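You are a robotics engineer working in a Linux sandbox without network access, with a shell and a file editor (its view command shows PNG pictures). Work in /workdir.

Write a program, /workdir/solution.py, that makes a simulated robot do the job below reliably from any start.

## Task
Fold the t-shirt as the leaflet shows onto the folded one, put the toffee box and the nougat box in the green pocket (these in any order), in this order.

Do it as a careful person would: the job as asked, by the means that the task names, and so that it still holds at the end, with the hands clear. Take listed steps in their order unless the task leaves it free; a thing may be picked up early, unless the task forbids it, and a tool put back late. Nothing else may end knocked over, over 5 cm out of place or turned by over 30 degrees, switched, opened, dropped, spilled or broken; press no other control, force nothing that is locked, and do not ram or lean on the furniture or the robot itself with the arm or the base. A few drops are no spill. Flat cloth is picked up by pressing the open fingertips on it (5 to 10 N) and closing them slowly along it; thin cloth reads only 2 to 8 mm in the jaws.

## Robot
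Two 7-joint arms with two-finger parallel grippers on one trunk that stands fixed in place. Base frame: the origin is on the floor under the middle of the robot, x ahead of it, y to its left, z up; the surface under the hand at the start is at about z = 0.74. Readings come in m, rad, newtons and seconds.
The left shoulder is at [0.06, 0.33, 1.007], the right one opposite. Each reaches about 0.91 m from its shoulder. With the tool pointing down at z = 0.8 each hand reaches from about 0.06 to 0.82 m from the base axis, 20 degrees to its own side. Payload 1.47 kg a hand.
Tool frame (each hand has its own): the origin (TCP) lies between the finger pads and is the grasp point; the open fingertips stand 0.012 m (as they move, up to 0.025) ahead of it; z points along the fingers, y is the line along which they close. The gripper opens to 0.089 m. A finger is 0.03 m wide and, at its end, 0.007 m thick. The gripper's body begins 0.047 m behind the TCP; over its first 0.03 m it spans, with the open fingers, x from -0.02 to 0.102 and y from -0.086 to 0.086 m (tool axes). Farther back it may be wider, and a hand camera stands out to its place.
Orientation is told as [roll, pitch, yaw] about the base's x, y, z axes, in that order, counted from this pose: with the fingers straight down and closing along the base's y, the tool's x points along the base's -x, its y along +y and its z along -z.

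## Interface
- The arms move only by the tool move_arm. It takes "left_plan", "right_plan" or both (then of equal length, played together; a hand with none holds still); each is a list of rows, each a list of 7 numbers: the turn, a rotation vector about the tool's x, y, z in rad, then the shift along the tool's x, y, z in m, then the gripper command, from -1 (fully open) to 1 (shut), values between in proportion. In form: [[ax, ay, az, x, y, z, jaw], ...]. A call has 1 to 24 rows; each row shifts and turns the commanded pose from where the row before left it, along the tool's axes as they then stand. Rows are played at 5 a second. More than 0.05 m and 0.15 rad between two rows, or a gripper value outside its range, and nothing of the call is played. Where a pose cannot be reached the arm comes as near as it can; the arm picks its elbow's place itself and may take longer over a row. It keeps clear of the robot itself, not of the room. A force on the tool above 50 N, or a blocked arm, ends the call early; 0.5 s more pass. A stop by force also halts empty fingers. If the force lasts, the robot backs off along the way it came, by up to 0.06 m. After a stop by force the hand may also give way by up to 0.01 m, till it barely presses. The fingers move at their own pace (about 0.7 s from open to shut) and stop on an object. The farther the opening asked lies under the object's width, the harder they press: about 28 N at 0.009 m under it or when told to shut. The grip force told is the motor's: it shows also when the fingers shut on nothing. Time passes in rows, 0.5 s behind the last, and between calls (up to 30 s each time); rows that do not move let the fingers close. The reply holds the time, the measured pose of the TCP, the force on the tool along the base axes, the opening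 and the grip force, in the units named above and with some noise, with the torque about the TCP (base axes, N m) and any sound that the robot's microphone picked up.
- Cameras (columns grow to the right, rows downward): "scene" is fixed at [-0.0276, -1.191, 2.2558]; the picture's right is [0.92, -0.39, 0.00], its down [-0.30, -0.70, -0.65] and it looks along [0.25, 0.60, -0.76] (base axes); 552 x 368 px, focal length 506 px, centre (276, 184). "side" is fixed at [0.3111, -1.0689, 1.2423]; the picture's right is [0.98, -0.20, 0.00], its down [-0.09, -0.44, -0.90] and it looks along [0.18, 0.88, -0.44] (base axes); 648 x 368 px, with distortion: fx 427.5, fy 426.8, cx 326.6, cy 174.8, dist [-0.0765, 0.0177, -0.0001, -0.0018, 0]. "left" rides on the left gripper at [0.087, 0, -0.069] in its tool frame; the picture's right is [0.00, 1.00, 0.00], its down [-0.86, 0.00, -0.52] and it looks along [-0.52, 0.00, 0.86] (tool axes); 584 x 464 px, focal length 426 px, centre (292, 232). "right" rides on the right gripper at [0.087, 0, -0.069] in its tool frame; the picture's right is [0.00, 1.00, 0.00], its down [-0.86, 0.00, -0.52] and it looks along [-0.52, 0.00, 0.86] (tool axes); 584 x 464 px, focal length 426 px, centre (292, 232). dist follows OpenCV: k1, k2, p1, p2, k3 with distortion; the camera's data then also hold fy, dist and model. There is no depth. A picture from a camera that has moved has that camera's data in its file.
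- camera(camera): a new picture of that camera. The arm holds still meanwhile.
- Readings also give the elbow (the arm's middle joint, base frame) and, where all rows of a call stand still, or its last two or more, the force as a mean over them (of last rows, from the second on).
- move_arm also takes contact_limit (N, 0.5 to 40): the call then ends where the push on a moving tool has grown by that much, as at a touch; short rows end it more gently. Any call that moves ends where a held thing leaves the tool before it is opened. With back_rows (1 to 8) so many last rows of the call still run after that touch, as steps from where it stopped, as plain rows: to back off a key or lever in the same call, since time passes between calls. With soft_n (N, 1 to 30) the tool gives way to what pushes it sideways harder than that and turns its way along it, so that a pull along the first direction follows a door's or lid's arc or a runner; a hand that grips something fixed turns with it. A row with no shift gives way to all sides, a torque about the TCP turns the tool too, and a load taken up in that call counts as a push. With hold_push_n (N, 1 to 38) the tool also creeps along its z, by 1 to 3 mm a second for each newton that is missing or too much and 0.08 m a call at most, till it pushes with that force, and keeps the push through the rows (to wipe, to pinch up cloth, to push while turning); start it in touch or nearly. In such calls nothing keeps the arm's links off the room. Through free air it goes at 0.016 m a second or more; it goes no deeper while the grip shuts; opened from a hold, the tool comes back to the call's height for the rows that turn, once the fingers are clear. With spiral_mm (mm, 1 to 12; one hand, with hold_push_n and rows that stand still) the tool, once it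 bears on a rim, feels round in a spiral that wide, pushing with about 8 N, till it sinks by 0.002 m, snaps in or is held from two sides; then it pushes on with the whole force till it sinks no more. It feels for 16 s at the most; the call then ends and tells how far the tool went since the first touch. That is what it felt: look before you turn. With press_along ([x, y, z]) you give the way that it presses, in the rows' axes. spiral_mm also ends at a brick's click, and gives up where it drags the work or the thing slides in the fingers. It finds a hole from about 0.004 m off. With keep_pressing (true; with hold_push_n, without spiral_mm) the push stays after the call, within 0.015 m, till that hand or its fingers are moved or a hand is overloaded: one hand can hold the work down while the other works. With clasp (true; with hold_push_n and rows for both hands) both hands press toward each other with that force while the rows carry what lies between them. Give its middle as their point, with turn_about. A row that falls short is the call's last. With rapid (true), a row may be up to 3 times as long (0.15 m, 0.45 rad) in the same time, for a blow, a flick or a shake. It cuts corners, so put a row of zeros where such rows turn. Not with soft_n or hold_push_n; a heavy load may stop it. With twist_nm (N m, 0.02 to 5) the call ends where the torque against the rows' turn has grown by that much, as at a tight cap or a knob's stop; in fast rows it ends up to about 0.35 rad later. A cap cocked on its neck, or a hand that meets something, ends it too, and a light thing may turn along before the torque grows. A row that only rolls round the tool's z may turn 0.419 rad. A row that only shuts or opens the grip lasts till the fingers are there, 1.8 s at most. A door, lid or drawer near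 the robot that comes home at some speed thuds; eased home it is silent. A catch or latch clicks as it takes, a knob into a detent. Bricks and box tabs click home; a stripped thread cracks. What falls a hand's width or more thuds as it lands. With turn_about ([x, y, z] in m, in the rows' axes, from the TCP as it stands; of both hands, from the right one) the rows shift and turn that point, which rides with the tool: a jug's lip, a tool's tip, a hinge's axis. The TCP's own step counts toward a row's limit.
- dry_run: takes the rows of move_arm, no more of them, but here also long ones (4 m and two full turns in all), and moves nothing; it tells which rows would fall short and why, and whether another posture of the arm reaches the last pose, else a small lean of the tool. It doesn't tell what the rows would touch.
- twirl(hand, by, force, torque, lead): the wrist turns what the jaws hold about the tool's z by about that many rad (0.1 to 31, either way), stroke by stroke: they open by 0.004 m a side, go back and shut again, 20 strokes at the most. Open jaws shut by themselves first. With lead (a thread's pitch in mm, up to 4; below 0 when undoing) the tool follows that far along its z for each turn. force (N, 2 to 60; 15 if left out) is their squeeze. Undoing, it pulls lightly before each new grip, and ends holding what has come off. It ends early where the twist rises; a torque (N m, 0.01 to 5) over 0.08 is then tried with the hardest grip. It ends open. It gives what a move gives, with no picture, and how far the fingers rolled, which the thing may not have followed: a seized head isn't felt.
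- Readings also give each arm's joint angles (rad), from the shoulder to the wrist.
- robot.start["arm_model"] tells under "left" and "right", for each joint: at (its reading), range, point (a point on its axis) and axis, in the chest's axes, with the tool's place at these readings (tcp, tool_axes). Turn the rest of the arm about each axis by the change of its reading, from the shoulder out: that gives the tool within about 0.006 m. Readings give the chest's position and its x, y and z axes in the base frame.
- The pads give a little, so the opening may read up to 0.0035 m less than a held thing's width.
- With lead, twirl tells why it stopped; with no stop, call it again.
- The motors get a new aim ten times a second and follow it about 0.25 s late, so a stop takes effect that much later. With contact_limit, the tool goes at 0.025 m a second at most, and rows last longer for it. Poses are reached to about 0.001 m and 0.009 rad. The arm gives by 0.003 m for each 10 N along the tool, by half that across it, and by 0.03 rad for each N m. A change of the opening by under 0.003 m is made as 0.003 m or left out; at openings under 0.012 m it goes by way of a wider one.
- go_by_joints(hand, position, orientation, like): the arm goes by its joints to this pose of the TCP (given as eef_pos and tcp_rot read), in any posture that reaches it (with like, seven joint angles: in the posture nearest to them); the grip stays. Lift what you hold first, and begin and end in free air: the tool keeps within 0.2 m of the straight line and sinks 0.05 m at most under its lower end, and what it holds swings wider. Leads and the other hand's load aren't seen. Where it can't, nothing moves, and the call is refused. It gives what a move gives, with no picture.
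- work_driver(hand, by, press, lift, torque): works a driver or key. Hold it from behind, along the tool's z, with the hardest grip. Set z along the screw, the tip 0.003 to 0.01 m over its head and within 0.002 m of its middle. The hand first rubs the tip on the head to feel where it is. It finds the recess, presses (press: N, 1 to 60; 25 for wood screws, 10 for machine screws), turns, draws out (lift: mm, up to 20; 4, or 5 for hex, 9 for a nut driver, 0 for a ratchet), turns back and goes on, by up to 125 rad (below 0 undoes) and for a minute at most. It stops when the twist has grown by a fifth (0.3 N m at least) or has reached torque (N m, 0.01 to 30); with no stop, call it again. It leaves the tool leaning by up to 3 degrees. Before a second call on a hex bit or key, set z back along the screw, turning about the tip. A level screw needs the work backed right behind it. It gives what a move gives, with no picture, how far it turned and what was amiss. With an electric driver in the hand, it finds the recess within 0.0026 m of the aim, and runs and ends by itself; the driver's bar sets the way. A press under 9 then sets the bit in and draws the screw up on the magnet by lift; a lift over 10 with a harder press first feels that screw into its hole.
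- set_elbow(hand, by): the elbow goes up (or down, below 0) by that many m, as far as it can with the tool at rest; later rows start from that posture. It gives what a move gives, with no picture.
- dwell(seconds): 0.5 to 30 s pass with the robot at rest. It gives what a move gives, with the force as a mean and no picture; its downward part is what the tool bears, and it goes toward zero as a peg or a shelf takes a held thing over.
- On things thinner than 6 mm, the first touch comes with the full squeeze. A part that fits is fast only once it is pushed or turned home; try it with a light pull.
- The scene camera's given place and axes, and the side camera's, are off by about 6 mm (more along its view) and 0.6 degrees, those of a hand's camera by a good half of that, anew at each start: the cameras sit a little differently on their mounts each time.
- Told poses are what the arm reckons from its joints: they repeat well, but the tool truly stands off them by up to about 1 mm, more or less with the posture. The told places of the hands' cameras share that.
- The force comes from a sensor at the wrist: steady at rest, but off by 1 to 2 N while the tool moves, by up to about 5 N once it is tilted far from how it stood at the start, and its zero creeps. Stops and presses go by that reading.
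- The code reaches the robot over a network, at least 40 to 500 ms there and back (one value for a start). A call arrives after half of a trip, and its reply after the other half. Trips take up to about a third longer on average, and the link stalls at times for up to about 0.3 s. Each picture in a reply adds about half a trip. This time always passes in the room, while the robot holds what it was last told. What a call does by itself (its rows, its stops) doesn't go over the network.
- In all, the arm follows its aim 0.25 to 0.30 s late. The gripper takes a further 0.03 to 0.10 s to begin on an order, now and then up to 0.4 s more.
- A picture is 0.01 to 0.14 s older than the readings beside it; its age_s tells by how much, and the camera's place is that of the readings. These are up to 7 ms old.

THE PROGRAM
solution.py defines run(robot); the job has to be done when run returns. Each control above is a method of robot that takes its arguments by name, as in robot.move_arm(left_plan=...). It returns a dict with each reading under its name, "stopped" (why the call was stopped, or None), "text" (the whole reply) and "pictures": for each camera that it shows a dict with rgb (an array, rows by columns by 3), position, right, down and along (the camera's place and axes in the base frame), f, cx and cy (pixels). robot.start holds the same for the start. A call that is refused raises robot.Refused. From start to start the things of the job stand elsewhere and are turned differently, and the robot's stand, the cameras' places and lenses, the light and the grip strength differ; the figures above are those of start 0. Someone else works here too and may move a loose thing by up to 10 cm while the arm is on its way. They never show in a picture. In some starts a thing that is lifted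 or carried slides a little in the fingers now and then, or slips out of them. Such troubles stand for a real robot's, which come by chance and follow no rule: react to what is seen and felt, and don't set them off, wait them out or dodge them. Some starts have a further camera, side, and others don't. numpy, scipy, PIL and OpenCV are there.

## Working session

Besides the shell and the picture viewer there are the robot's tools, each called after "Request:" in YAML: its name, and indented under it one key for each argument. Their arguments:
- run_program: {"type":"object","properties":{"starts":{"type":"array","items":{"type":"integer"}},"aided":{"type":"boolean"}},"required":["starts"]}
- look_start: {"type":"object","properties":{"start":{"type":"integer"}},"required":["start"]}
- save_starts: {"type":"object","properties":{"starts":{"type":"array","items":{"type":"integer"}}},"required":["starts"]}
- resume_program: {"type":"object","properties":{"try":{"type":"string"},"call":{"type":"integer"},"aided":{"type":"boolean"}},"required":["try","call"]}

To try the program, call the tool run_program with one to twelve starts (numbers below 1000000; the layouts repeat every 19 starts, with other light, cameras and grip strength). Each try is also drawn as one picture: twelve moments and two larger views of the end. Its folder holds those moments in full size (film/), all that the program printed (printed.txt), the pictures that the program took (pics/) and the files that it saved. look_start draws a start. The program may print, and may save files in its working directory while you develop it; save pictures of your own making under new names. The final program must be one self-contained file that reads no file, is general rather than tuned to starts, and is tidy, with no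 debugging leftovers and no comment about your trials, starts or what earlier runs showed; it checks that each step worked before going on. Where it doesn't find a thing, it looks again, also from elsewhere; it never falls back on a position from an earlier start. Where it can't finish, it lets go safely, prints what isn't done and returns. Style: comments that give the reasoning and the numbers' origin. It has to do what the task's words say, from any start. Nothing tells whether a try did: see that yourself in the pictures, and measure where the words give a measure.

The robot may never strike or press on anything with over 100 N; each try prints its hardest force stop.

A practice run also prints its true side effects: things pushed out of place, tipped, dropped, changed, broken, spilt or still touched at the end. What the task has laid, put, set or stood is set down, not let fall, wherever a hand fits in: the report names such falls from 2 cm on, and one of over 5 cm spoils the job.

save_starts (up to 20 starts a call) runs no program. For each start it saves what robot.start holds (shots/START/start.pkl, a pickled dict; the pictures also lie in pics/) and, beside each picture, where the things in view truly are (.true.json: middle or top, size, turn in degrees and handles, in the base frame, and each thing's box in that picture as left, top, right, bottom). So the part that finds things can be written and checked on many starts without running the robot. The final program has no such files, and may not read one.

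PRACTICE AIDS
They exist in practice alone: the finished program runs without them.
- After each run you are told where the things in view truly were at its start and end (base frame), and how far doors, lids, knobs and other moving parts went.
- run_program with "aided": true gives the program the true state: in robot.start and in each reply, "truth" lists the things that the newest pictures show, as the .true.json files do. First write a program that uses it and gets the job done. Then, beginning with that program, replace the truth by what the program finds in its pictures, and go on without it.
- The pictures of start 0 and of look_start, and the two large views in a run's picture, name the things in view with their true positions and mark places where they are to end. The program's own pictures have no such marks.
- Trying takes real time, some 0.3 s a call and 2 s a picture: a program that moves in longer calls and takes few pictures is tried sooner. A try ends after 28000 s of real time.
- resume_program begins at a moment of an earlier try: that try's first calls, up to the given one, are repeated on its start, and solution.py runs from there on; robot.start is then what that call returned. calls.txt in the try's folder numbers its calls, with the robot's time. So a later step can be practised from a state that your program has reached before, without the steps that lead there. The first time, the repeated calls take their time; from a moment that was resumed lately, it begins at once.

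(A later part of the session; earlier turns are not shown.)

View /workdir/v/a.png

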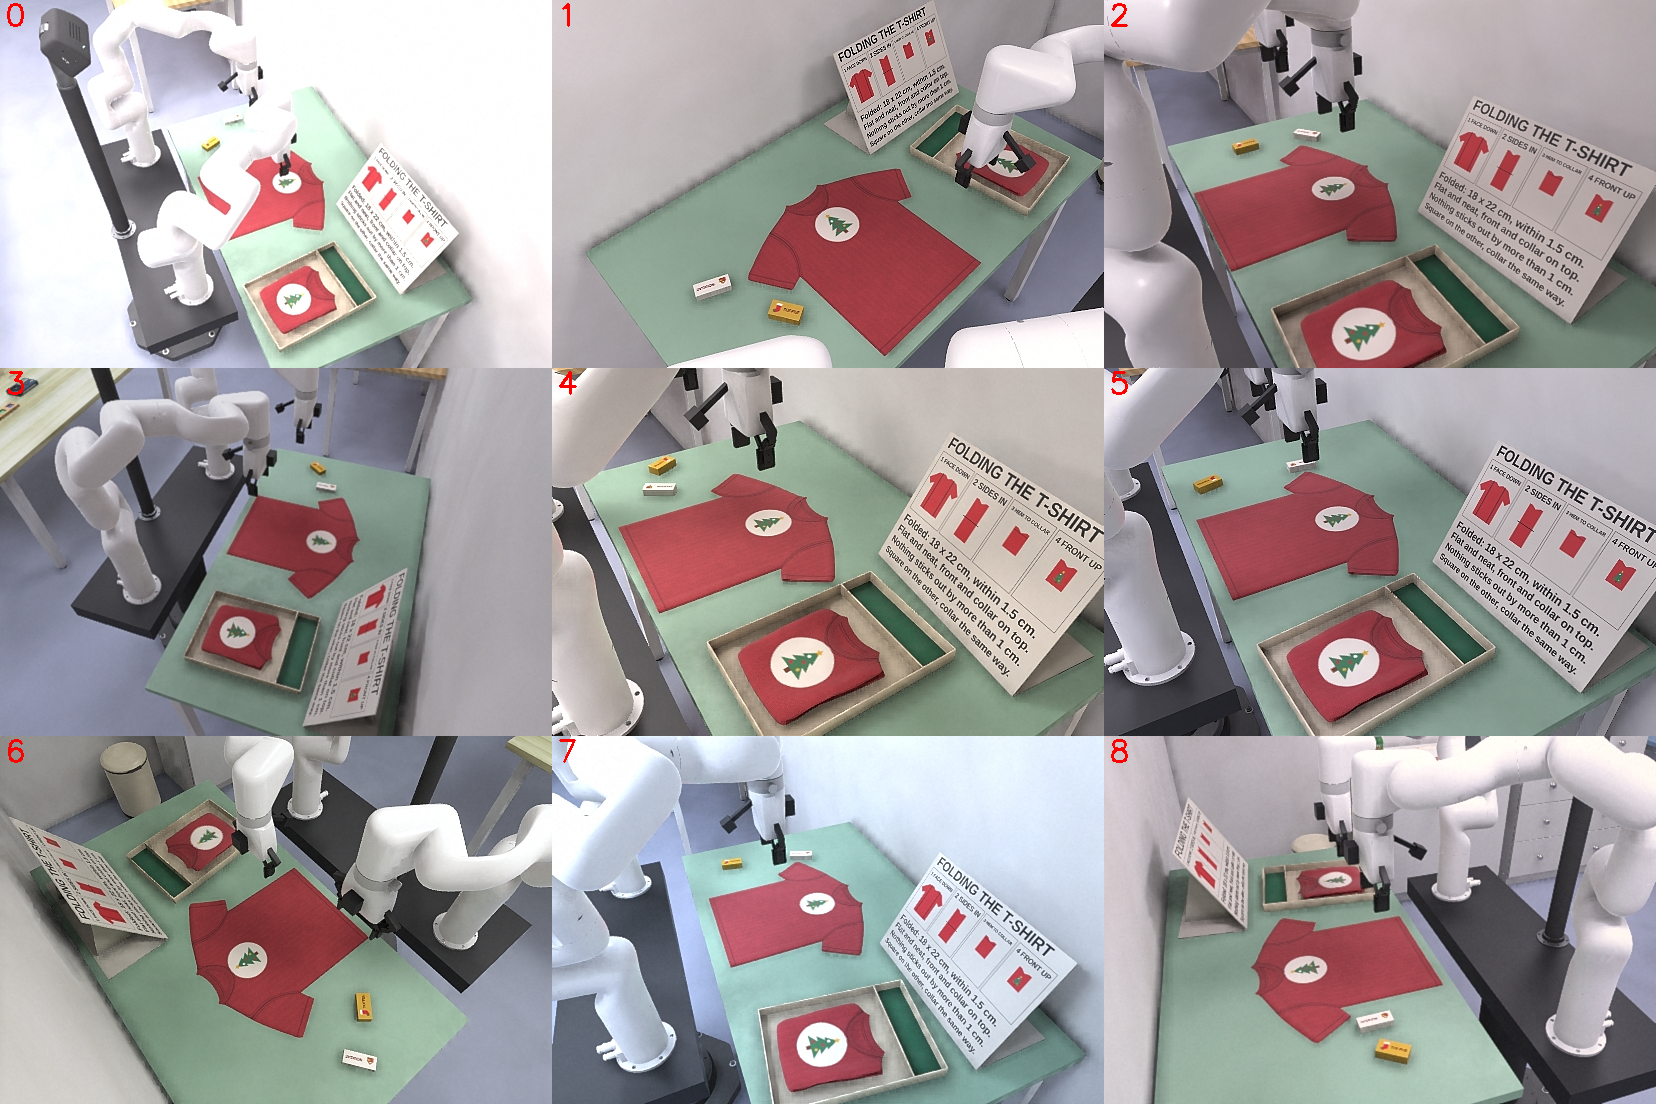

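View /workdir/v/b.png

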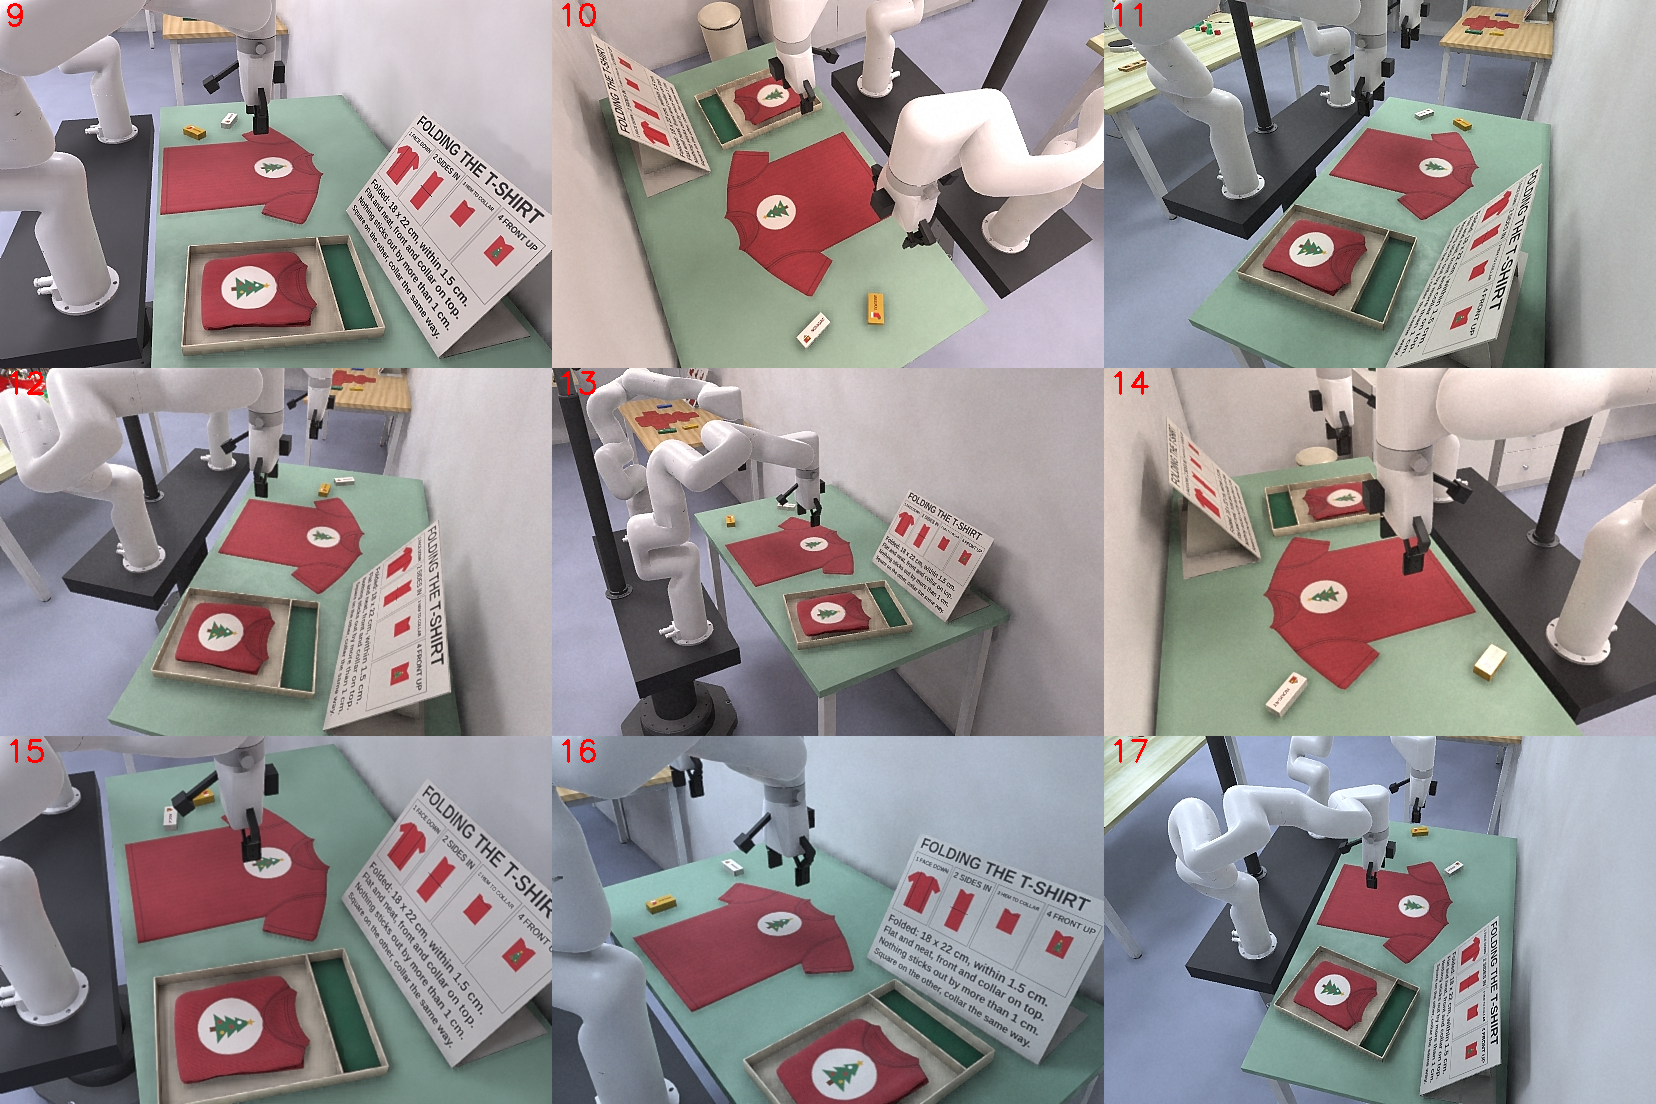

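View /workdir/v/c.png

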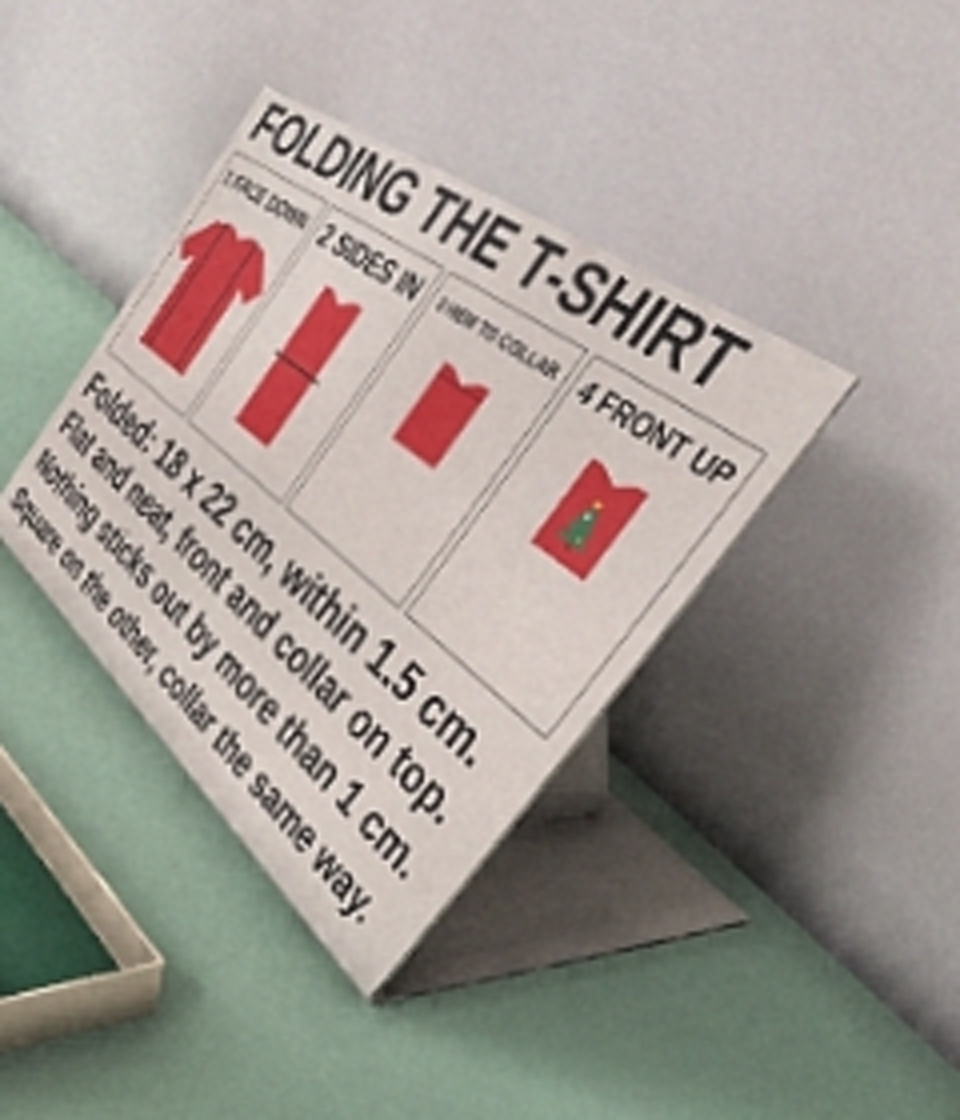

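```bash
cd /workdir; python3 -c "
import json,glob,pickle
for s in range(19):
    T={}
    for f in glob.glob(f'shots/{s}/pics/*.true.json'):
        for t in json.load(open(f))['things']: T[t['name']]=t
    d=pickle.load(open(f'shots/{s}/start.pkl','rb'))
    print('---',s, d['left_eef_pos'],d['right_eef_pos'],d['chest position'],d['chest axes'][0])
    for n in sorted(T):
        t=T[n]
        print('  ',n,{k:v for k,v in t.items() if k not in ('name','box','own_corners','tilt')})
"
```

```text
--- 0 [0.4629, 0.1728, 1.0356] [0.4239, -0.1864, 1.0617] [-0.0002, 0.0001, 1.007] [1.0, 0.0004, 0.0]
   folded red t-shirt {'centre': [0.361, -0.504, 0.754], 'size': [0.189, 0.229, 0.021], 'yaw': -85.0, 'foot_top_z': [0.744, 0.765]}
   gift tray {'centre': [0.399, -0.501, 0.754], 'size': [0.25, 0.36, 0.028], 'yaw': -84.0, 'foot_top_z': [0.74, 0.768]}
   green pocket {'top': [0.54, -0.488, 0.744], 'size': [0.24, 0.068], 'yaw': -84.0}
   nougat box {'centre': [0.463, 0.385, 0.75], 'size': [0.08, 0.032, 0.02], 'yaw': 177.0, 'foot_top_z': [0.74, 0.76]}
   red t-shirt {'centre': [0.451, -0.03, 0.742], 'corners': [[0.219, 0.137, 0.742], [0.22, -0.196, 0.742], [0.566, -0.282, 0.743], [0.566, 0.223, 0.743]], 'top_z': 0.748, 'lies_open': 1.0, 'neck': [0.654, -0.03, 0.742]}
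   toffee box {'centre': [0.327, 0.28, 0.751], 'size': [0.07, 0.036, 0.022], 'yaw': 23.0, 'foot_top_z': [0.74, 0.762]}
--- 1 [0.2852, 0.661, 1.0821] [0.4574, -0.0696, 0.9727] [-0.0001, 0.0001, 1.0069] [1.0, 0.0004, 0.0]
   folded red t-shirt {'centre': [0.529, -0.355, 0.754], 'size': [0.189, 0.229, 0.021], 'yaw': -84.0, 'foot_top_z': [0.744, 0.765]}
   gift tray {'centre': [0.567, -0.351, 0.754], 'size': [0.25, 0.36, 0.028], 'yaw': -84.0, 'foot_top_z': [0.74, 0.768]}
   green pocket {'top': [0.708, -0.336, 0.744], 'size': [0.24, 0.068], 'yaw': -84.0}
   nougat box {'centre': [0.741, 0.452, 0.75], 'size': [0.08, 0.032, 0.02], 'yaw': 68.0, 'foot_top_z': [0.74, 0.76]}
   red t-shirt {'centre': [0.601, 0.12, 0.742], 'corners': [[0.369, 0.287, 0.742], [0.37, -0.046, 0.742], [0.716, -0.132, 0.743], [0.716, 0.373, 0.743]], 'top_z': 0.748, 'lies_open': 1.0, 'neck': [0.804, 0.12, 0.742]}
   toffee box {'centre': [0.58, 0.372, 0.751], 'size': [0.07, 0.036, 0.022], 'yaw': -148.0, 'foot_top_z': [0.74, 0.762]}
--- 2 [0.4565, 0.2773, 1.0357] [0.4616, -0.0356, 1.0093] [-0.0002, 0.0001, 1.0069] [1.0, 0.0004, 0.0]
   folded red t-shirt {'centre': [0.355, -0.354, 0.754], 'size': [0.189, 0.229, 0.021], 'yaw': -93.0, 'foot_top_z': [0.744, 0.765]}
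   folding leaflet {'centre': [0.746, -0.304, 0.873], 'size': [0.42, 0.193, 0.265], 'yaw': -86.0, 'foot_top_z': [0.74, 1.005]}
   gift tray {'centre': [0.393, -0.356, 0.754], 'size': [0.25, 0.36, 0.028], 'yaw': -93.0, 'foot_top_z': [0.74, 0.768]}
   green pocket {'top': [0.534, -0.363, 0.744], 'size': [0.24, 0.068], 'yaw': -93.0}
   nougat box {'centre': [0.572, 0.394, 0.75], 'size': [0.08, 0.032, 0.02], 'yaw': 129.0, 'foot_top_z': [0.74, 0.76]}
   red t-shirt {'centre': [0.425, 0.097, 0.742], 'corners': [[0.195, 0.266, 0.742], [0.192, -0.067, 0.742], [0.537, -0.156, 0.743], [0.542, 0.348, 0.743]], 'top_z': 0.748, 'lies_open': 1.0, 'neck': [0.628, 0.095, 0.742]}
   toffee box {'centre': [0.385, 0.421, 0.751], 'size': [0.07, 0.036, 0.022], 'yaw': 1.0, 'foot_top_z': [0.74, 0.762]}
--- 3 [0.4319, 0.3146, 1.0243] [0.3888, -0.0438, 1.0717] [0.0001, 0.0001, 1.007] [1.0, 0.0004, 0.0]
   green pocket {'top': [0.631, -0.384, 0.744], 'size': [0.24, 0.068], 'yaw': -89.0}
   nougat box {'centre': [0.529, 0.359, 0.75], 'size': [0.08, 0.032, 0.02], 'yaw': -178.0, 'foot_top_z': [0.74, 0.76]}
   red t-shirt {'centre': [0.501, 0.07, 0.742], 'corners': [[0.269, 0.237, 0.742], [0.27, -0.096, 0.742], [0.616, -0.182, 0.743], [0.616, 0.323, 0.743]], 'top_z': 0.748, 'lies_open': 1.0, 'neck': [0.704, 0.07, 0.742]}
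   toffee box {'centre': [0.464, 0.47, 0.751], 'size': [0.07, 0.036, 0.022], 'yaw': -37.0, 'foot_top_z': [0.74, 0.762]}
--- 4 [0.4631, 0.2698, 1.0207] [0.4302, -0.1699, 1.0311] [0.0001, -0.0001, 1.0068] [1.0, 0.0004, 0.0]
   folded red t-shirt {'centre': [0.39, -0.426, 0.754], 'size': [0.189, 0.229, 0.021], 'yaw': -90.0, 'foot_top_z': [0.744, 0.765]}
   gift tray {'centre': [0.428, -0.427, 0.754], 'size': [0.25, 0.36, 0.028], 'yaw': -90.0, 'foot_top_z': [0.74, 0.768]}
   green pocket {'top': [0.57, -0.427, 0.744], 'size': [0.24, 0.068], 'yaw': -90.0}
   nougat box {'centre': [0.35, 0.27, 0.75], 'size': [0.08, 0.032, 0.02], 'yaw': -33.0, 'foot_top_z': [0.74, 0.76]}
   red t-shirt {'centre': [0.441, -0.003, 0.742], 'corners': [[0.205, -0.163, 0.742], [0.548, -0.259, 0.743], [0.563, 0.246, 0.743], [0.215, 0.17, 0.742]], 'top_z': 0.748, 'lies_open': 1.0, 'neck': [0.644, -0.009, 0.742]}
   toffee box {'centre': [0.397, 0.39, 0.751], 'size': [0.07, 0.036, 0.022], 'yaw': -152.0, 'foot_top_z': [0.74, 0.762]}
--- 5 [0.4473, 0.1176, 1.0059] [0.4219, -0.1898, 1.0223] [0.0001, -0.0002, 1.007] [1.0, 0.0004, 0.0]
   folded red t-shirt {'centre': [0.374, -0.517, 0.754], 'size': [0.189, 0.229, 0.021], 'yaw': -85.0, 'foot_top_z': [0.744, 0.765]}
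   gift tray {'centre': [0.412, -0.514, 0.754], 'size': [0.25, 0.36, 0.028], 'yaw': -85.0, 'foot_top_z': [0.74, 0.768]}
   green pocket {'top': [0.553, -0.501, 0.744], 'size': [0.24, 0.068], 'yaw': -85.0}
   nougat box {'centre': [0.554, 0.21, 0.75], 'size': [0.08, 0.032, 0.02], 'yaw': -5.0, 'foot_top_z': [0.74, 0.76]}
   red t-shirt {'centre': [0.451, -0.08, 0.742], 'corners': [[0.22, 0.087, 0.742], [0.22, -0.246, 0.742], [0.566, -0.332, 0.743], [0.566, 0.173, 0.743]], 'top_z': 0.748, 'lies_open': 1.0, 'neck': [0.654, -0.08, 0.742]}
   toffee box {'centre': [0.287, 0.231, 0.751], 'size': [0.07, 0.036, 0.022], 'yaw': -164.0, 'foot_top_z': [0.74, 0.762]}
--- 6 [0.4104, 0.2133, 1.0346] [0.4549, -0.0862, 0.9781] [-0.0, 0.0001, 1.007] [1.0, 0.0004, 0.0]
   folded red t-shirt {'centre': [0.439, -0.42, 0.754], 'size': [0.189, 0.229, 0.021], 'yaw': -83.0, 'foot_top_z': [0.744, 0.765]}
   gift tray {'centre': [0.477, -0.416, 0.754], 'size': [0.25, 0.36, 0.028], 'yaw': -83.0, 'foot_top_z': [0.74, 0.768]}
   green pocket {'top': [0.618, -0.399, 0.744], 'size': [0.24, 0.068], 'yaw': -83.0}
   nougat box {'centre': [0.539, 0.41, 0.75], 'size': [0.08, 0.032, 0.02], 'yaw': -53.0, 'foot_top_z': [0.74, 0.76]}
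   red t-shirt {'centre': [0.501, 0.02, 0.742], 'corners': [[0.269, 0.187, 0.742], [0.27, -0.146, 0.742], [0.616, -0.232, 0.743], [0.616, 0.273, 0.743]], 'top_z': 0.748, 'lies_open': 1.0, 'neck': [0.704, 0.02, 0.742]}
   toffee box {'centre': [0.435, 0.323, 0.751], 'size': [0.07, 0.036, 0.022], 'yaw': -130.0, 'foot_top_z': [0.74, 0.762]}
--- 7 [0.3503, 0.6055, 1.056] [0.4414, -0.1399, 1.0512] [0.0001, -0.0002, 1.0071] [1.0, 0.0004, 0.0]
   green pocket {'top': [0.611, -0.52, 0.744], 'size': [0.24, 0.068], 'yaw': -98.0}
   nougat box {'centre': [0.648, 0.279, 0.75], 'size': [0.08, 0.032, 0.02], 'yaw': 157.0, 'foot_top_z': [0.74, 0.76]}
   red t-shirt {'centre': [0.516, -0.004, 0.742], 'corners': [[0.285, 0.164, 0.742], [0.284, -0.169, 0.742], [0.63, -0.257, 0.743], [0.632, 0.248, 0.743]], 'top_z': 0.749, 'lies_open': 1.0, 'neck': [0.719, -0.005, 0.742]}
   toffee box {'centre': [0.4, 0.322, 0.751], 'size': [0.07, 0.036, 0.022], 'yaw': -11.0, 'foot_top_z': [0.74, 0.762]}
--- 8 [0.4508, 0.1055, 1.0496] [0.4394, -0.2612, 0.9953] [0.0001, -0.0, 1.007] [1.0, 0.0004, 0.0]
   folded red t-shirt {'centre': [0.424, -0.496, 0.754], 'size': [0.189, 0.229, 0.021], 'yaw': -97.0, 'foot_top_z': [0.744, 0.765]}
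   gift tray {'centre': [0.462, -0.501, 0.754], 'size': [0.25, 0.36, 0.028], 'yaw': -96.0, 'foot_top_z': [0.74, 0.768]}
   green pocket {'top': [0.603, -0.516, 0.744], 'size': [0.24, 0.068], 'yaw': -96.0}
   nougat box {'centre': [0.471, 0.164, 0.75], 'size': [0.08, 0.032, 0.02], 'yaw': 0.0, 'foot_top_z': [0.74, 0.76]}
   red t-shirt {'centre': [0.501, -0.08, 0.742], 'corners': [[0.27, 0.087, 0.742], [0.27, -0.246, 0.742], [0.616, -0.332, 0.743], [0.616, 0.173, 0.743]], 'top_z': 0.748, 'lies_open': 1.0, 'neck': [0.704, -0.08, 0.742]}
   toffee box {'centre': [0.46, 0.259, 0.751], 'size': [0.07, 0.036, 0.022], 'yaw': 146.0, 'foot_top_z': [0.74, 0.762]}
--- 9 [0.495, 0.3425, 1.0162] [0.4379, -0.1506, 1.0018] [0.0001, -0.0, 1.0071] [1.0, 0.0004, 0.0]
   folded red t-shirt {'centre': [0.395, -0.403, 0.754], 'size': [0.189, 0.229, 0.021], 'yaw': -95.0, 'foot_top_z': [0.744, 0.765]}
   folding leaflet {'centre': [0.763, -0.392, 0.873], 'size': [0.42, 0.193, 0.265], 'yaw': -87.0, 'foot_top_z': [0.74, 1.005]}
   gift tray {'centre': [0.433, -0.407, 0.754], 'size': [0.25, 0.36, 0.028], 'yaw': -95.0, 'foot_top_z': [0.74, 0.768]}
   green pocket {'top': [0.574, -0.419, 0.744], 'size': [0.24, 0.068], 'yaw': -95.0}
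   nougat box {'centre': [0.425, 0.348, 0.75], 'size': [0.08, 0.032, 0.02], 'yaw': 63.0, 'foot_top_z': [0.74, 0.76]}
   red t-shirt {'centre': [0.434, 0.046, 0.742], 'corners': [[0.205, 0.217, 0.742], [0.2, -0.116, 0.742], [0.545, -0.208, 0.743], [0.553, 0.296, 0.743]], 'top_z': 0.748, 'lies_open': 1.0, 'neck': [0.637, 0.043, 0.742]}
   toffee box {'centre': [0.304, 0.283, 0.751], 'size': [0.07, 0.036, 0.022], 'yaw': -48.0, 'foot_top_z': [0.74, 0.762]}
--- 10 [0.4409, 0.2658, 1.0636] [0.4398, -0.1439, 1.0252] [0.0001, 0.0, 1.0069] [1.0, 0.0004, 0.0]
   folded red t-shirt {'centre': [0.424, -0.44, 0.754], 'size': [0.189, 0.229, 0.021], 'yaw': -89.0, 'foot_top_z': [0.744, 0.765]}
   gift tray {'centre': [0.463, -0.439, 0.754], 'size': [0.25, 0.36, 0.028], 'yaw': -89.0, 'foot_top_z': [0.74, 0.768]}
   green pocket {'top': [0.604, -0.436, 0.744], 'size': [0.24, 0.068], 'yaw': -89.0}
   nougat box {'centre': [0.641, 0.304, 0.75], 'size': [0.08, 0.032, 0.02], 'yaw': -164.0, 'foot_top_z': [0.74, 0.76]}
   red t-shirt {'centre': [0.501, -0.03, 0.742], 'corners': [[0.269, 0.137, 0.742], [0.27, -0.196, 0.742], [0.616, -0.282, 0.743], [0.616, 0.223, 0.743]], 'top_z': 0.748, 'lies_open': 1.0, 'neck': [0.704, -0.03, 0.742]}
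   toffee box {'centre': [0.486, 0.333, 0.751], 'size': [0.07, 0.036, 0.022], 'yaw': -122.0, 'foot_top_z': [0.74, 0.762]}
--- 11 [0.3969, 0.2382, 1.0671] [0.4286, -0.1753, 1.0205] [-0.0002, -0.0, 1.0069] [1.0, 0.0004, 0.0]
   folded red t-shirt {'centre': [0.411, -0.48, 0.754], 'size': [0.189, 0.229, 0.021], 'yaw': -89.0, 'foot_top_z': [0.744, 0.765]}
   gift tray {'centre': [0.45, -0.479, 0.754], 'size': [0.25, 0.36, 0.028], 'yaw': -89.0, 'foot_top_z': [0.74, 0.768]}
   green pocket {'top': [0.591, -0.476, 0.744], 'size': [0.24, 0.068], 'yaw': -89.0}
   nougat box {'centre': [0.446, 0.338, 0.75], 'size': [0.08, 0.032, 0.02], 'yaw': -123.0, 'foot_top_z': [0.74, 0.76]}
   red t-shirt {'centre': [0.502, -0.005, 0.742], 'corners': [[0.267, 0.157, 0.742], [0.274, -0.176, 0.742], [0.622, -0.255, 0.743], [0.611, 0.249, 0.743]], 'top_z': 0.748, 'lies_open': 1.0, 'neck': [0.705, -0.001, 0.742]}
   toffee box {'centre': [0.61, 0.311, 0.751], 'size': [0.07, 0.036, 0.022], 'yaw': -37.0, 'foot_top_z': [0.74, 0.762]}
--- 12 [0.4913, 0.2095, 0.9872] [0.4443, -0.2739, 1.0351] [0.0, -0.0, 1.0069] [1.0, 0.0004, 0.0]
   folded red t-shirt {'centre': [0.413, -0.534, 0.754], 'size': [0.189, 0.229, 0.021], 'yaw': -84.0, 'foot_top_z': [0.744, 0.765]}
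   folding leaflet {'centre': [0.782, -0.491, 0.873], 'size': [0.42, 0.193, 0.265], 'yaw': -94.0, 'foot_top_z': [0.74, 1.005]}
   gift tray {'centre': [0.451, -0.531, 0.754], 'size': [0.25, 0.36, 0.028], 'yaw': -84.0, 'foot_top_z': [0.74, 0.768]}
   green pocket {'top': [0.592, -0.516, 0.744], 'size': [0.24, 0.068], 'yaw': -84.0}
   nougat box {'centre': [0.616, 0.3, 0.75], 'size': [0.08, 0.032, 0.02], 'yaw': 22.0, 'foot_top_z': [0.74, 0.76]}
   red t-shirt {'centre': [0.501, -0.08, 0.742], 'corners': [[0.27, 0.087, 0.742], [0.27, -0.246, 0.742], [0.616, -0.332, 0.743], [0.616, 0.173, 0.743]], 'top_z': 0.748, 'lies_open': 1.0, 'neck': [0.704, -0.08, 0.742]}
   toffee box {'centre': [0.547, 0.208, 0.751], 'size': [0.07, 0.036, 0.022], 'yaw': 86.0, 'foot_top_z': [0.74, 0.762]}
--- 13 [0.4223, 0.1892, 1.0484] [0.5059, -0.2463, 0.9931] [-0.0001, 0.0001, 1.0071] [1.0, 0.0004, 0.0]
   folded red t-shirt {'centre': [0.478, -0.471, 0.754], 'size': [0.189, 0.229, 0.021], 'yaw': -105.0, 'foot_top_z': [0.744, 0.765]}
   folding leaflet {'centre': [0.865, -0.456, 0.873], 'size': [0.42, 0.193, 0.265], 'yaw': -89.0, 'foot_top_z': [0.74, 1.005]}
   gift tray {'centre': [0.515, -0.481, 0.754], 'size': [0.25, 0.36, 0.028], 'yaw': -105.0, 'foot_top_z': [0.74, 0.768]}
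   green pocket {'top': [0.652, -0.517, 0.744], 'size': [0.24, 0.068], 'yaw': -105.0}
   nougat box {'centre': [0.674, 0.319, 0.75], 'size': [0.08, 0.032, 0.02], 'yaw': -43.0, 'foot_top_z': [0.74, 0.76]}
   red t-shirt {'centre': [0.551, -0.03, 0.742], 'corners': [[0.319, 0.137, 0.742], [0.32, -0.196, 0.742], [0.666, -0.282, 0.743], [0.666, 0.223, 0.743]], 'top_z': 0.748, 'lies_open': 1.0, 'neck': [0.754, -0.03, 0.742]}
   toffee box {'centre': [0.403, 0.303, 0.751], 'size': [0.07, 0.036, 0.022], 'yaw': -105.0, 'foot_top_z': [0.74, 0.762]}
--- 14 [0.4453, 0.26, 1.039] [0.4287, -0.1739, 1.0357] [0.0001, 0.0002, 1.0069] [1.0, 0.0004, 0.0]
   folded red t-shirt {'centre': [0.388, -0.376, 0.754], 'size': [0.189, 0.229, 0.021], 'yaw': -93.0, 'foot_top_z': [0.744, 0.765]}
   folding leaflet {'centre': [0.764, -0.372, 0.873], 'size': [0.42, 0.193, 0.265], 'yaw': -87.0, 'foot_top_z': [0.74, 1.005]}
   gift tray {'centre': [0.427, -0.378, 0.754], 'size': [0.25, 0.36, 0.028], 'yaw': -92.0, 'foot_top_z': [0.74, 0.768]}
   green pocket {'top': [0.568, -0.384, 0.744], 'size': [0.24, 0.068], 'yaw': -92.0}
   nougat box {'centre': [0.661, 0.258, 0.75], 'size': [0.08, 0.032, 0.02], 'yaw': 41.0, 'foot_top_z': [0.74, 0.76]}
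   red t-shirt {'centre': [0.451, 0.02, 0.742], 'corners': [[0.219, 0.187, 0.742], [0.22, -0.146, 0.742], [0.566, -0.232, 0.743], [0.566, 0.273, 0.743]], 'top_z': 0.748, 'lies_open': 1.0, 'neck': [0.654, 0.02, 0.742]}
   toffee box {'centre': [0.268, 0.323, 0.751], 'size': [0.07, 0.036, 0.022], 'yaw': -149.0, 'foot_top_z': [0.74, 0.762]}
--- 15 [0.4398, 0.1428, 0.9838] [0.4409, -0.2842, 0.9858] [0.0, -0.0001, 1.007] [1.0, 0.0004, 0.0]
   folded red t-shirt {'centre': [0.371, -0.495, 0.754], 'size': [0.189, 0.229, 0.021], 'yaw': -96.0, 'foot_top_z': [0.744, 0.765]}
   folding leaflet {'centre': [0.764, -0.446, 0.873], 'size': [0.42, 0.193, 0.265], 'yaw': -86.0, 'foot_top_z': [0.74, 1.005]}
   gift tray {'centre': [0.409, -0.5, 0.754], 'size': [0.25, 0.36, 0.028], 'yaw': -95.0, 'foot_top_z': [0.74, 0.768]}
   green pocket {'top': [0.55, -0.513, 0.744], 'size': [0.24, 0.068], 'yaw': -95.0}
   nougat box {'centre': [0.343, 0.15, 0.75], 'size': [0.08, 0.032, 0.02], 'yaw': -100.0, 'foot_top_z': [0.74, 0.76]}
   red t-shirt {'centre': [0.451, -0.08, 0.742], 'corners': [[0.22, 0.087, 0.742], [0.22, -0.246, 0.742], [0.566, -0.332, 0.743], [0.566, 0.173, 0.743]], 'top_z': 0.748, 'lies_open': 1.0, 'neck': [0.654, -0.08, 0.742]}
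   toffee box {'centre': [0.43, 0.218, 0.751], 'size': [0.07, 0.036, 0.022], 'yaw': -171.0, 'foot_top_z': [0.74, 0.762]}
--- 16 [0.4242, 0.1847, 1.0684] [0.4697, -0.16, 0.9766] [-0.0001, 0.0001, 1.0071] [1.0, 0.0004, 0.0]
   folded red t-shirt {'centre': [0.375, -0.483, 0.754], 'size': [0.189, 0.229, 0.021], 'yaw': -90.0, 'foot_top_z': [0.744, 0.765]}
   folding leaflet {'centre': [0.726, -0.446, 0.873], 'size': [0.42, 0.193, 0.265], 'yaw': -86.0, 'foot_top_z': [0.74, 1.005]}
   gift tray {'centre': [0.414, -0.483, 0.754], 'size': [0.25, 0.36, 0.028], 'yaw': -90.0, 'foot_top_z': [0.74, 0.768]}
   green pocket {'top': [0.555, -0.483, 0.744], 'size': [0.24, 0.068], 'yaw': -90.0}
   nougat box {'centre': [0.588, 0.341, 0.75], 'size': [0.08, 0.032, 0.02], 'yaw': -91.0, 'foot_top_z': [0.74, 0.76]}
   red t-shirt {'centre': [0.453, -0.002, 0.742], 'corners': [[0.22, 0.163, 0.742], [0.223, -0.17, 0.742], [0.57, -0.253, 0.743], [0.566, 0.251, 0.743]], 'top_z': 0.749, 'lies_open': 1.0, 'neck': [0.656, 0.0, 0.742]}
   toffee box {'centre': [0.332, 0.259, 0.751], 'size': [0.07, 0.036, 0.022], 'yaw': 3.0, 'foot_top_z': [0.74, 0.762]}
--- 17 [0.4933, 0.2029, 0.9835] [0.4304, -0.1698, 0.9996] [-0.0001, -0.0001, 1.0071] [1.0, 0.0004, 0.0]
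   folded red t-shirt {'centre': [0.378, -0.453, 0.754], 'size': [0.189, 0.229, 0.021], 'yaw': -104.0, 'foot_top_z': [0.744, 0.765]}
   gift tray {'centre': [0.415, -0.463, 0.754], 'size': [0.25, 0.36, 0.028], 'yaw': -104.0, 'foot_top_z': [0.74, 0.768]}
   green pocket {'top': [0.553, -0.496, 0.744], 'size': [0.24, 0.068], 'yaw': -104.0}
   nougat box {'centre': [0.649, 0.198, 0.75], 'size': [0.08, 0.032, 0.02], 'yaw': -126.0, 'foot_top_z': [0.74, 0.76]}
   red t-shirt {'centre': [0.451, -0.03, 0.742], 'corners': [[0.219, 0.137, 0.742], [0.22, -0.196, 0.742], [0.566, -0.282, 0.743], [0.566, 0.223, 0.743]], 'top_z': 0.748, 'lies_open': 1.0, 'neck': [0.654, -0.03, 0.742]}
   toffee box {'centre': [0.477, 0.405, 0.751], 'size': [0.07, 0.036, 0.022], 'yaw': 22.0, 'foot_top_z': [0.74, 0.762]}
--- 18 [0.3621, 0.2883, 1.0824] [0.3764, -0.1077, 1.0661] [-0.0001, 0.0001, 1.0069] [1.0, 0.0004, 0.0]
   folded red t-shirt {'centre': [0.515, -0.342, 0.754], 'size': [0.189, 0.229, 0.021], 'yaw': -89.0, 'foot_top_z': [0.744, 0.765]}
   gift tray {'centre': [0.553, -0.342, 0.754], 'size': [0.25, 0.36, 0.028], 'yaw': -89.0, 'foot_top_z': [0.74, 0.768]}
   green pocket {'top': [0.695, -0.339, 0.744], 'size': [0.24, 0.068], 'yaw': -89.0}
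   nougat box {'centre': [0.516, 0.333, 0.75], 'size': [0.08, 0.032, 0.02], 'yaw': 28.0, 'foot_top_z': [0.74, 0.76]}
   red t-shirt {'centre': [0.605, 0.106, 0.742], 'corners': [[0.367, 0.264, 0.742], [0.38, -0.069, 0.742], [0.729, -0.141, 0.743], [0.71, 0.363, 0.743]], 'top_z': 0.749, 'lies_open': 1.0, 'neck': [0.808, 0.114, 0.742]}
   toffee box {'centre': [0.58, 0.473, 0.751], 'size': [0.07, 0.036, 0.022], 'yaw': -167.0, 'foot_top_z': [0.74, 0.762]}
```

```bash
cd /workdir; cat > vis.py <<'E'
import numpy as np, cv2, pickle, json, glob
def project(c,P):
    P=np.asarray(P,float)-np.asarray(c['position'])
    z=P@np.asarray(c['along']); x=P@np.asarray(c['right'])/z; y=P@np.asarray(c['down'])/z
    if 'dist' in c:
        k1,k2,p1,p2,k3=c['dist']; r2=x*x+y*y; g=1+k1*r2+k2*r2*r2+k3*r2**3
        x,y=x*g+2*p1*x*y+p2*(r2+2*x*x), y*g+p1*(r2+2*y*y)+2*p2*x*y
    u=c['f']*x+c['cx']; v=c.get('fy',c['f'])*y+c['cy']
    u=np.where(z>0.01,u,-1e4)
    return u,v
def top(c,z=0.742,x0=0.1,x1=1.1,y0=-0.8,y1=0.8,res=0.002,grid=True):
    xs=np.arange(x1,x0,-res); ys=np.arange(y1,y0,-res)
    X,Y=np.meshgrid(xs,ys,indexing='ij')
    u,v=project(c,np.stack([X,Y,X*0+z],-1))
    im=cv2.remap(np.ascontiguousarray(c['rgb'][:,:,::-1]),(u-.5).astype(np.float32),(v-.5).astype(np.float32),cv2.INTER_LINEAR)
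    if grid:
        for x in np.arange(np.ceil(x0*10)/10,x1,.1):
            r=int(round((x1-x)/res)); im[r:r+1,::4]=(255,255,0); cv2.putText(im,f'{x:.1f}',(0,r),0,.4,(255,0,0))
        for y in np.arange(np.ceil(y0*10)/10,y1,.1):
            r=int(round((y1-y)/res)); im[::4,r:r+1]=(255,255,0); cv2.putText(im,f'{y:.1f}',(r,10),0,.4,(255,0,0))
    return im
def load(s): return pickle.load(open(f'/workdir/shots/{s}/start.pkl','rb'))
def loadpic(p):
    c=json.load(open(p[:-4]+'.json')); c['rgb']=cv2.imread(p)[:,:,::-1]; return c
E
python3 -c "
from vis import *
for s in range(19):
    d=load(s); print(s,[(k,np.round(d['pictures'][k]['position'],2).tolist(),round(d['pictures'][k]['f']),'dist' in d['pictures'][k]) for k in ('scene','side','left')])
ims=[np.hstack([top(load(s)['pictures'][k]) for k in ('scene','side')]) for s in (0,1,9)]
cv2.imwrite('v/a.png',np.vstack(ims))
"
```

```text
0 [('scene', [-0.03, -1.19, 2.26], 506, False), ('side', [0.31, -1.07, 1.24], 428, True), ('left', [0.38, 0.17, 1.11], 426, False)]
1 [('scene', [0.12, 0.67, 1.74], 506, False), ('side', [-0.1, -0.72, 1.27], 483, True), ('left', [0.2, 0.66, 1.15], 426, False)]
2 [('scene', [0.08, -0.8, 1.4], 454, False), ('side', [-0.31, -1.57, 1.19], 483, True), ('left', [0.37, 0.28, 1.11], 426, False)]
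3 [('scene', [0.75, -0.94, 1.9], 411, False), ('side', [-0.0, 0.88, 1.13], 483, True), ('left', [0.34, 0.31, 1.09], 426, False)]
4 [('scene', [0.1, -0.92, 1.45], 506, False), ('side', [0.14, 0.83, 1.32], 420, True), ('left', [0.38, 0.27, 1.09], 426, False)]
5 [('scene', [0.12, -1.06, 1.47], 506, False), ('side', [0.47, 0.76, 1.21], 470, True), ('left', [0.36, 0.12, 1.08], 426, False)]
6 [('scene', [0.82, 0.43, 1.75], 392, False), ('side', [-0.01, -0.94, 1.06], 483, True), ('left', [0.32, 0.21, 1.1], 426, False)]
7 [('scene', [0.24, -0.95, 1.54], 403, False), ('side', [0.04, 0.96, 1.34], 483, True), ('left', [0.26, 0.61, 1.13], 426, False)]
8 [('scene', [0.7, 0.96, 1.57], 506, False), ('side', [0.01, -1.06, 1.07], 483, True), ('left', [0.36, 0.11, 1.12], 426, False)]
9 [('scene', [0.31, -0.97, 1.41], 425, False), ('side', [0.0, 0.8, 1.29], 483, True), ('left', [0.41, 0.34, 1.09], 426, False)]
10 [('scene', [0.7, 0.48, 1.68], 372, False), ('side', [0.02, -0.98, 1.17], 483, True), ('left', [0.35, 0.27, 1.13], 426, False)]
11 [('scene', [0.76, -0.93, 1.41], 342, False), ('side', [0.25, -1.08, 1.14], 483, True), ('left', [0.31, 0.24, 1.14], 426, False)]
12 [('scene', [0.64, -0.97, 1.44], 333, False), ('side', [0.1, 0.75, 1.06], 483, True), ('left', [0.4, 0.21, 1.06], 426, False)]
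13 [('scene', [-0.16, -1.59, 1.76], 506, False), ('side', [0.11, -1.05, 1.26], 483, True), ('left', [0.34, 0.19, 1.12], 426, False)]
14 [('scene', [0.65, 0.73, 1.43], 414, False), ('side', [0.23, -1.0, 1.3], 477, True), ('left', [0.36, 0.26, 1.11], 426, False)]
15 [('scene', [0.3, -0.95, 1.5], 501, False), ('side', [-0.08, -1.4, 1.13], 483, True), ('left', [0.35, 0.14, 1.05], 426, False)]
16 [('scene', [-0.01, -0.92, 1.42], 504, False), ('side', [0.59, -1.36, 1.43], 483, True), ('left', [0.34, 0.18, 1.14], 426, False)]
17 [('scene', [0.67, -1.09, 1.86], 423, False), ('side', [0.03, -1.02, 1.16], 483, True), ('left', [0.41, 0.2, 1.05], 426, False)]
18 [('scene', [0.34, -0.82, 1.48], 411, False), ('side', [0.09, 0.89, 1.12], 483, True), ('left', [0.28, 0.29, 1.15], 426, False)]
```

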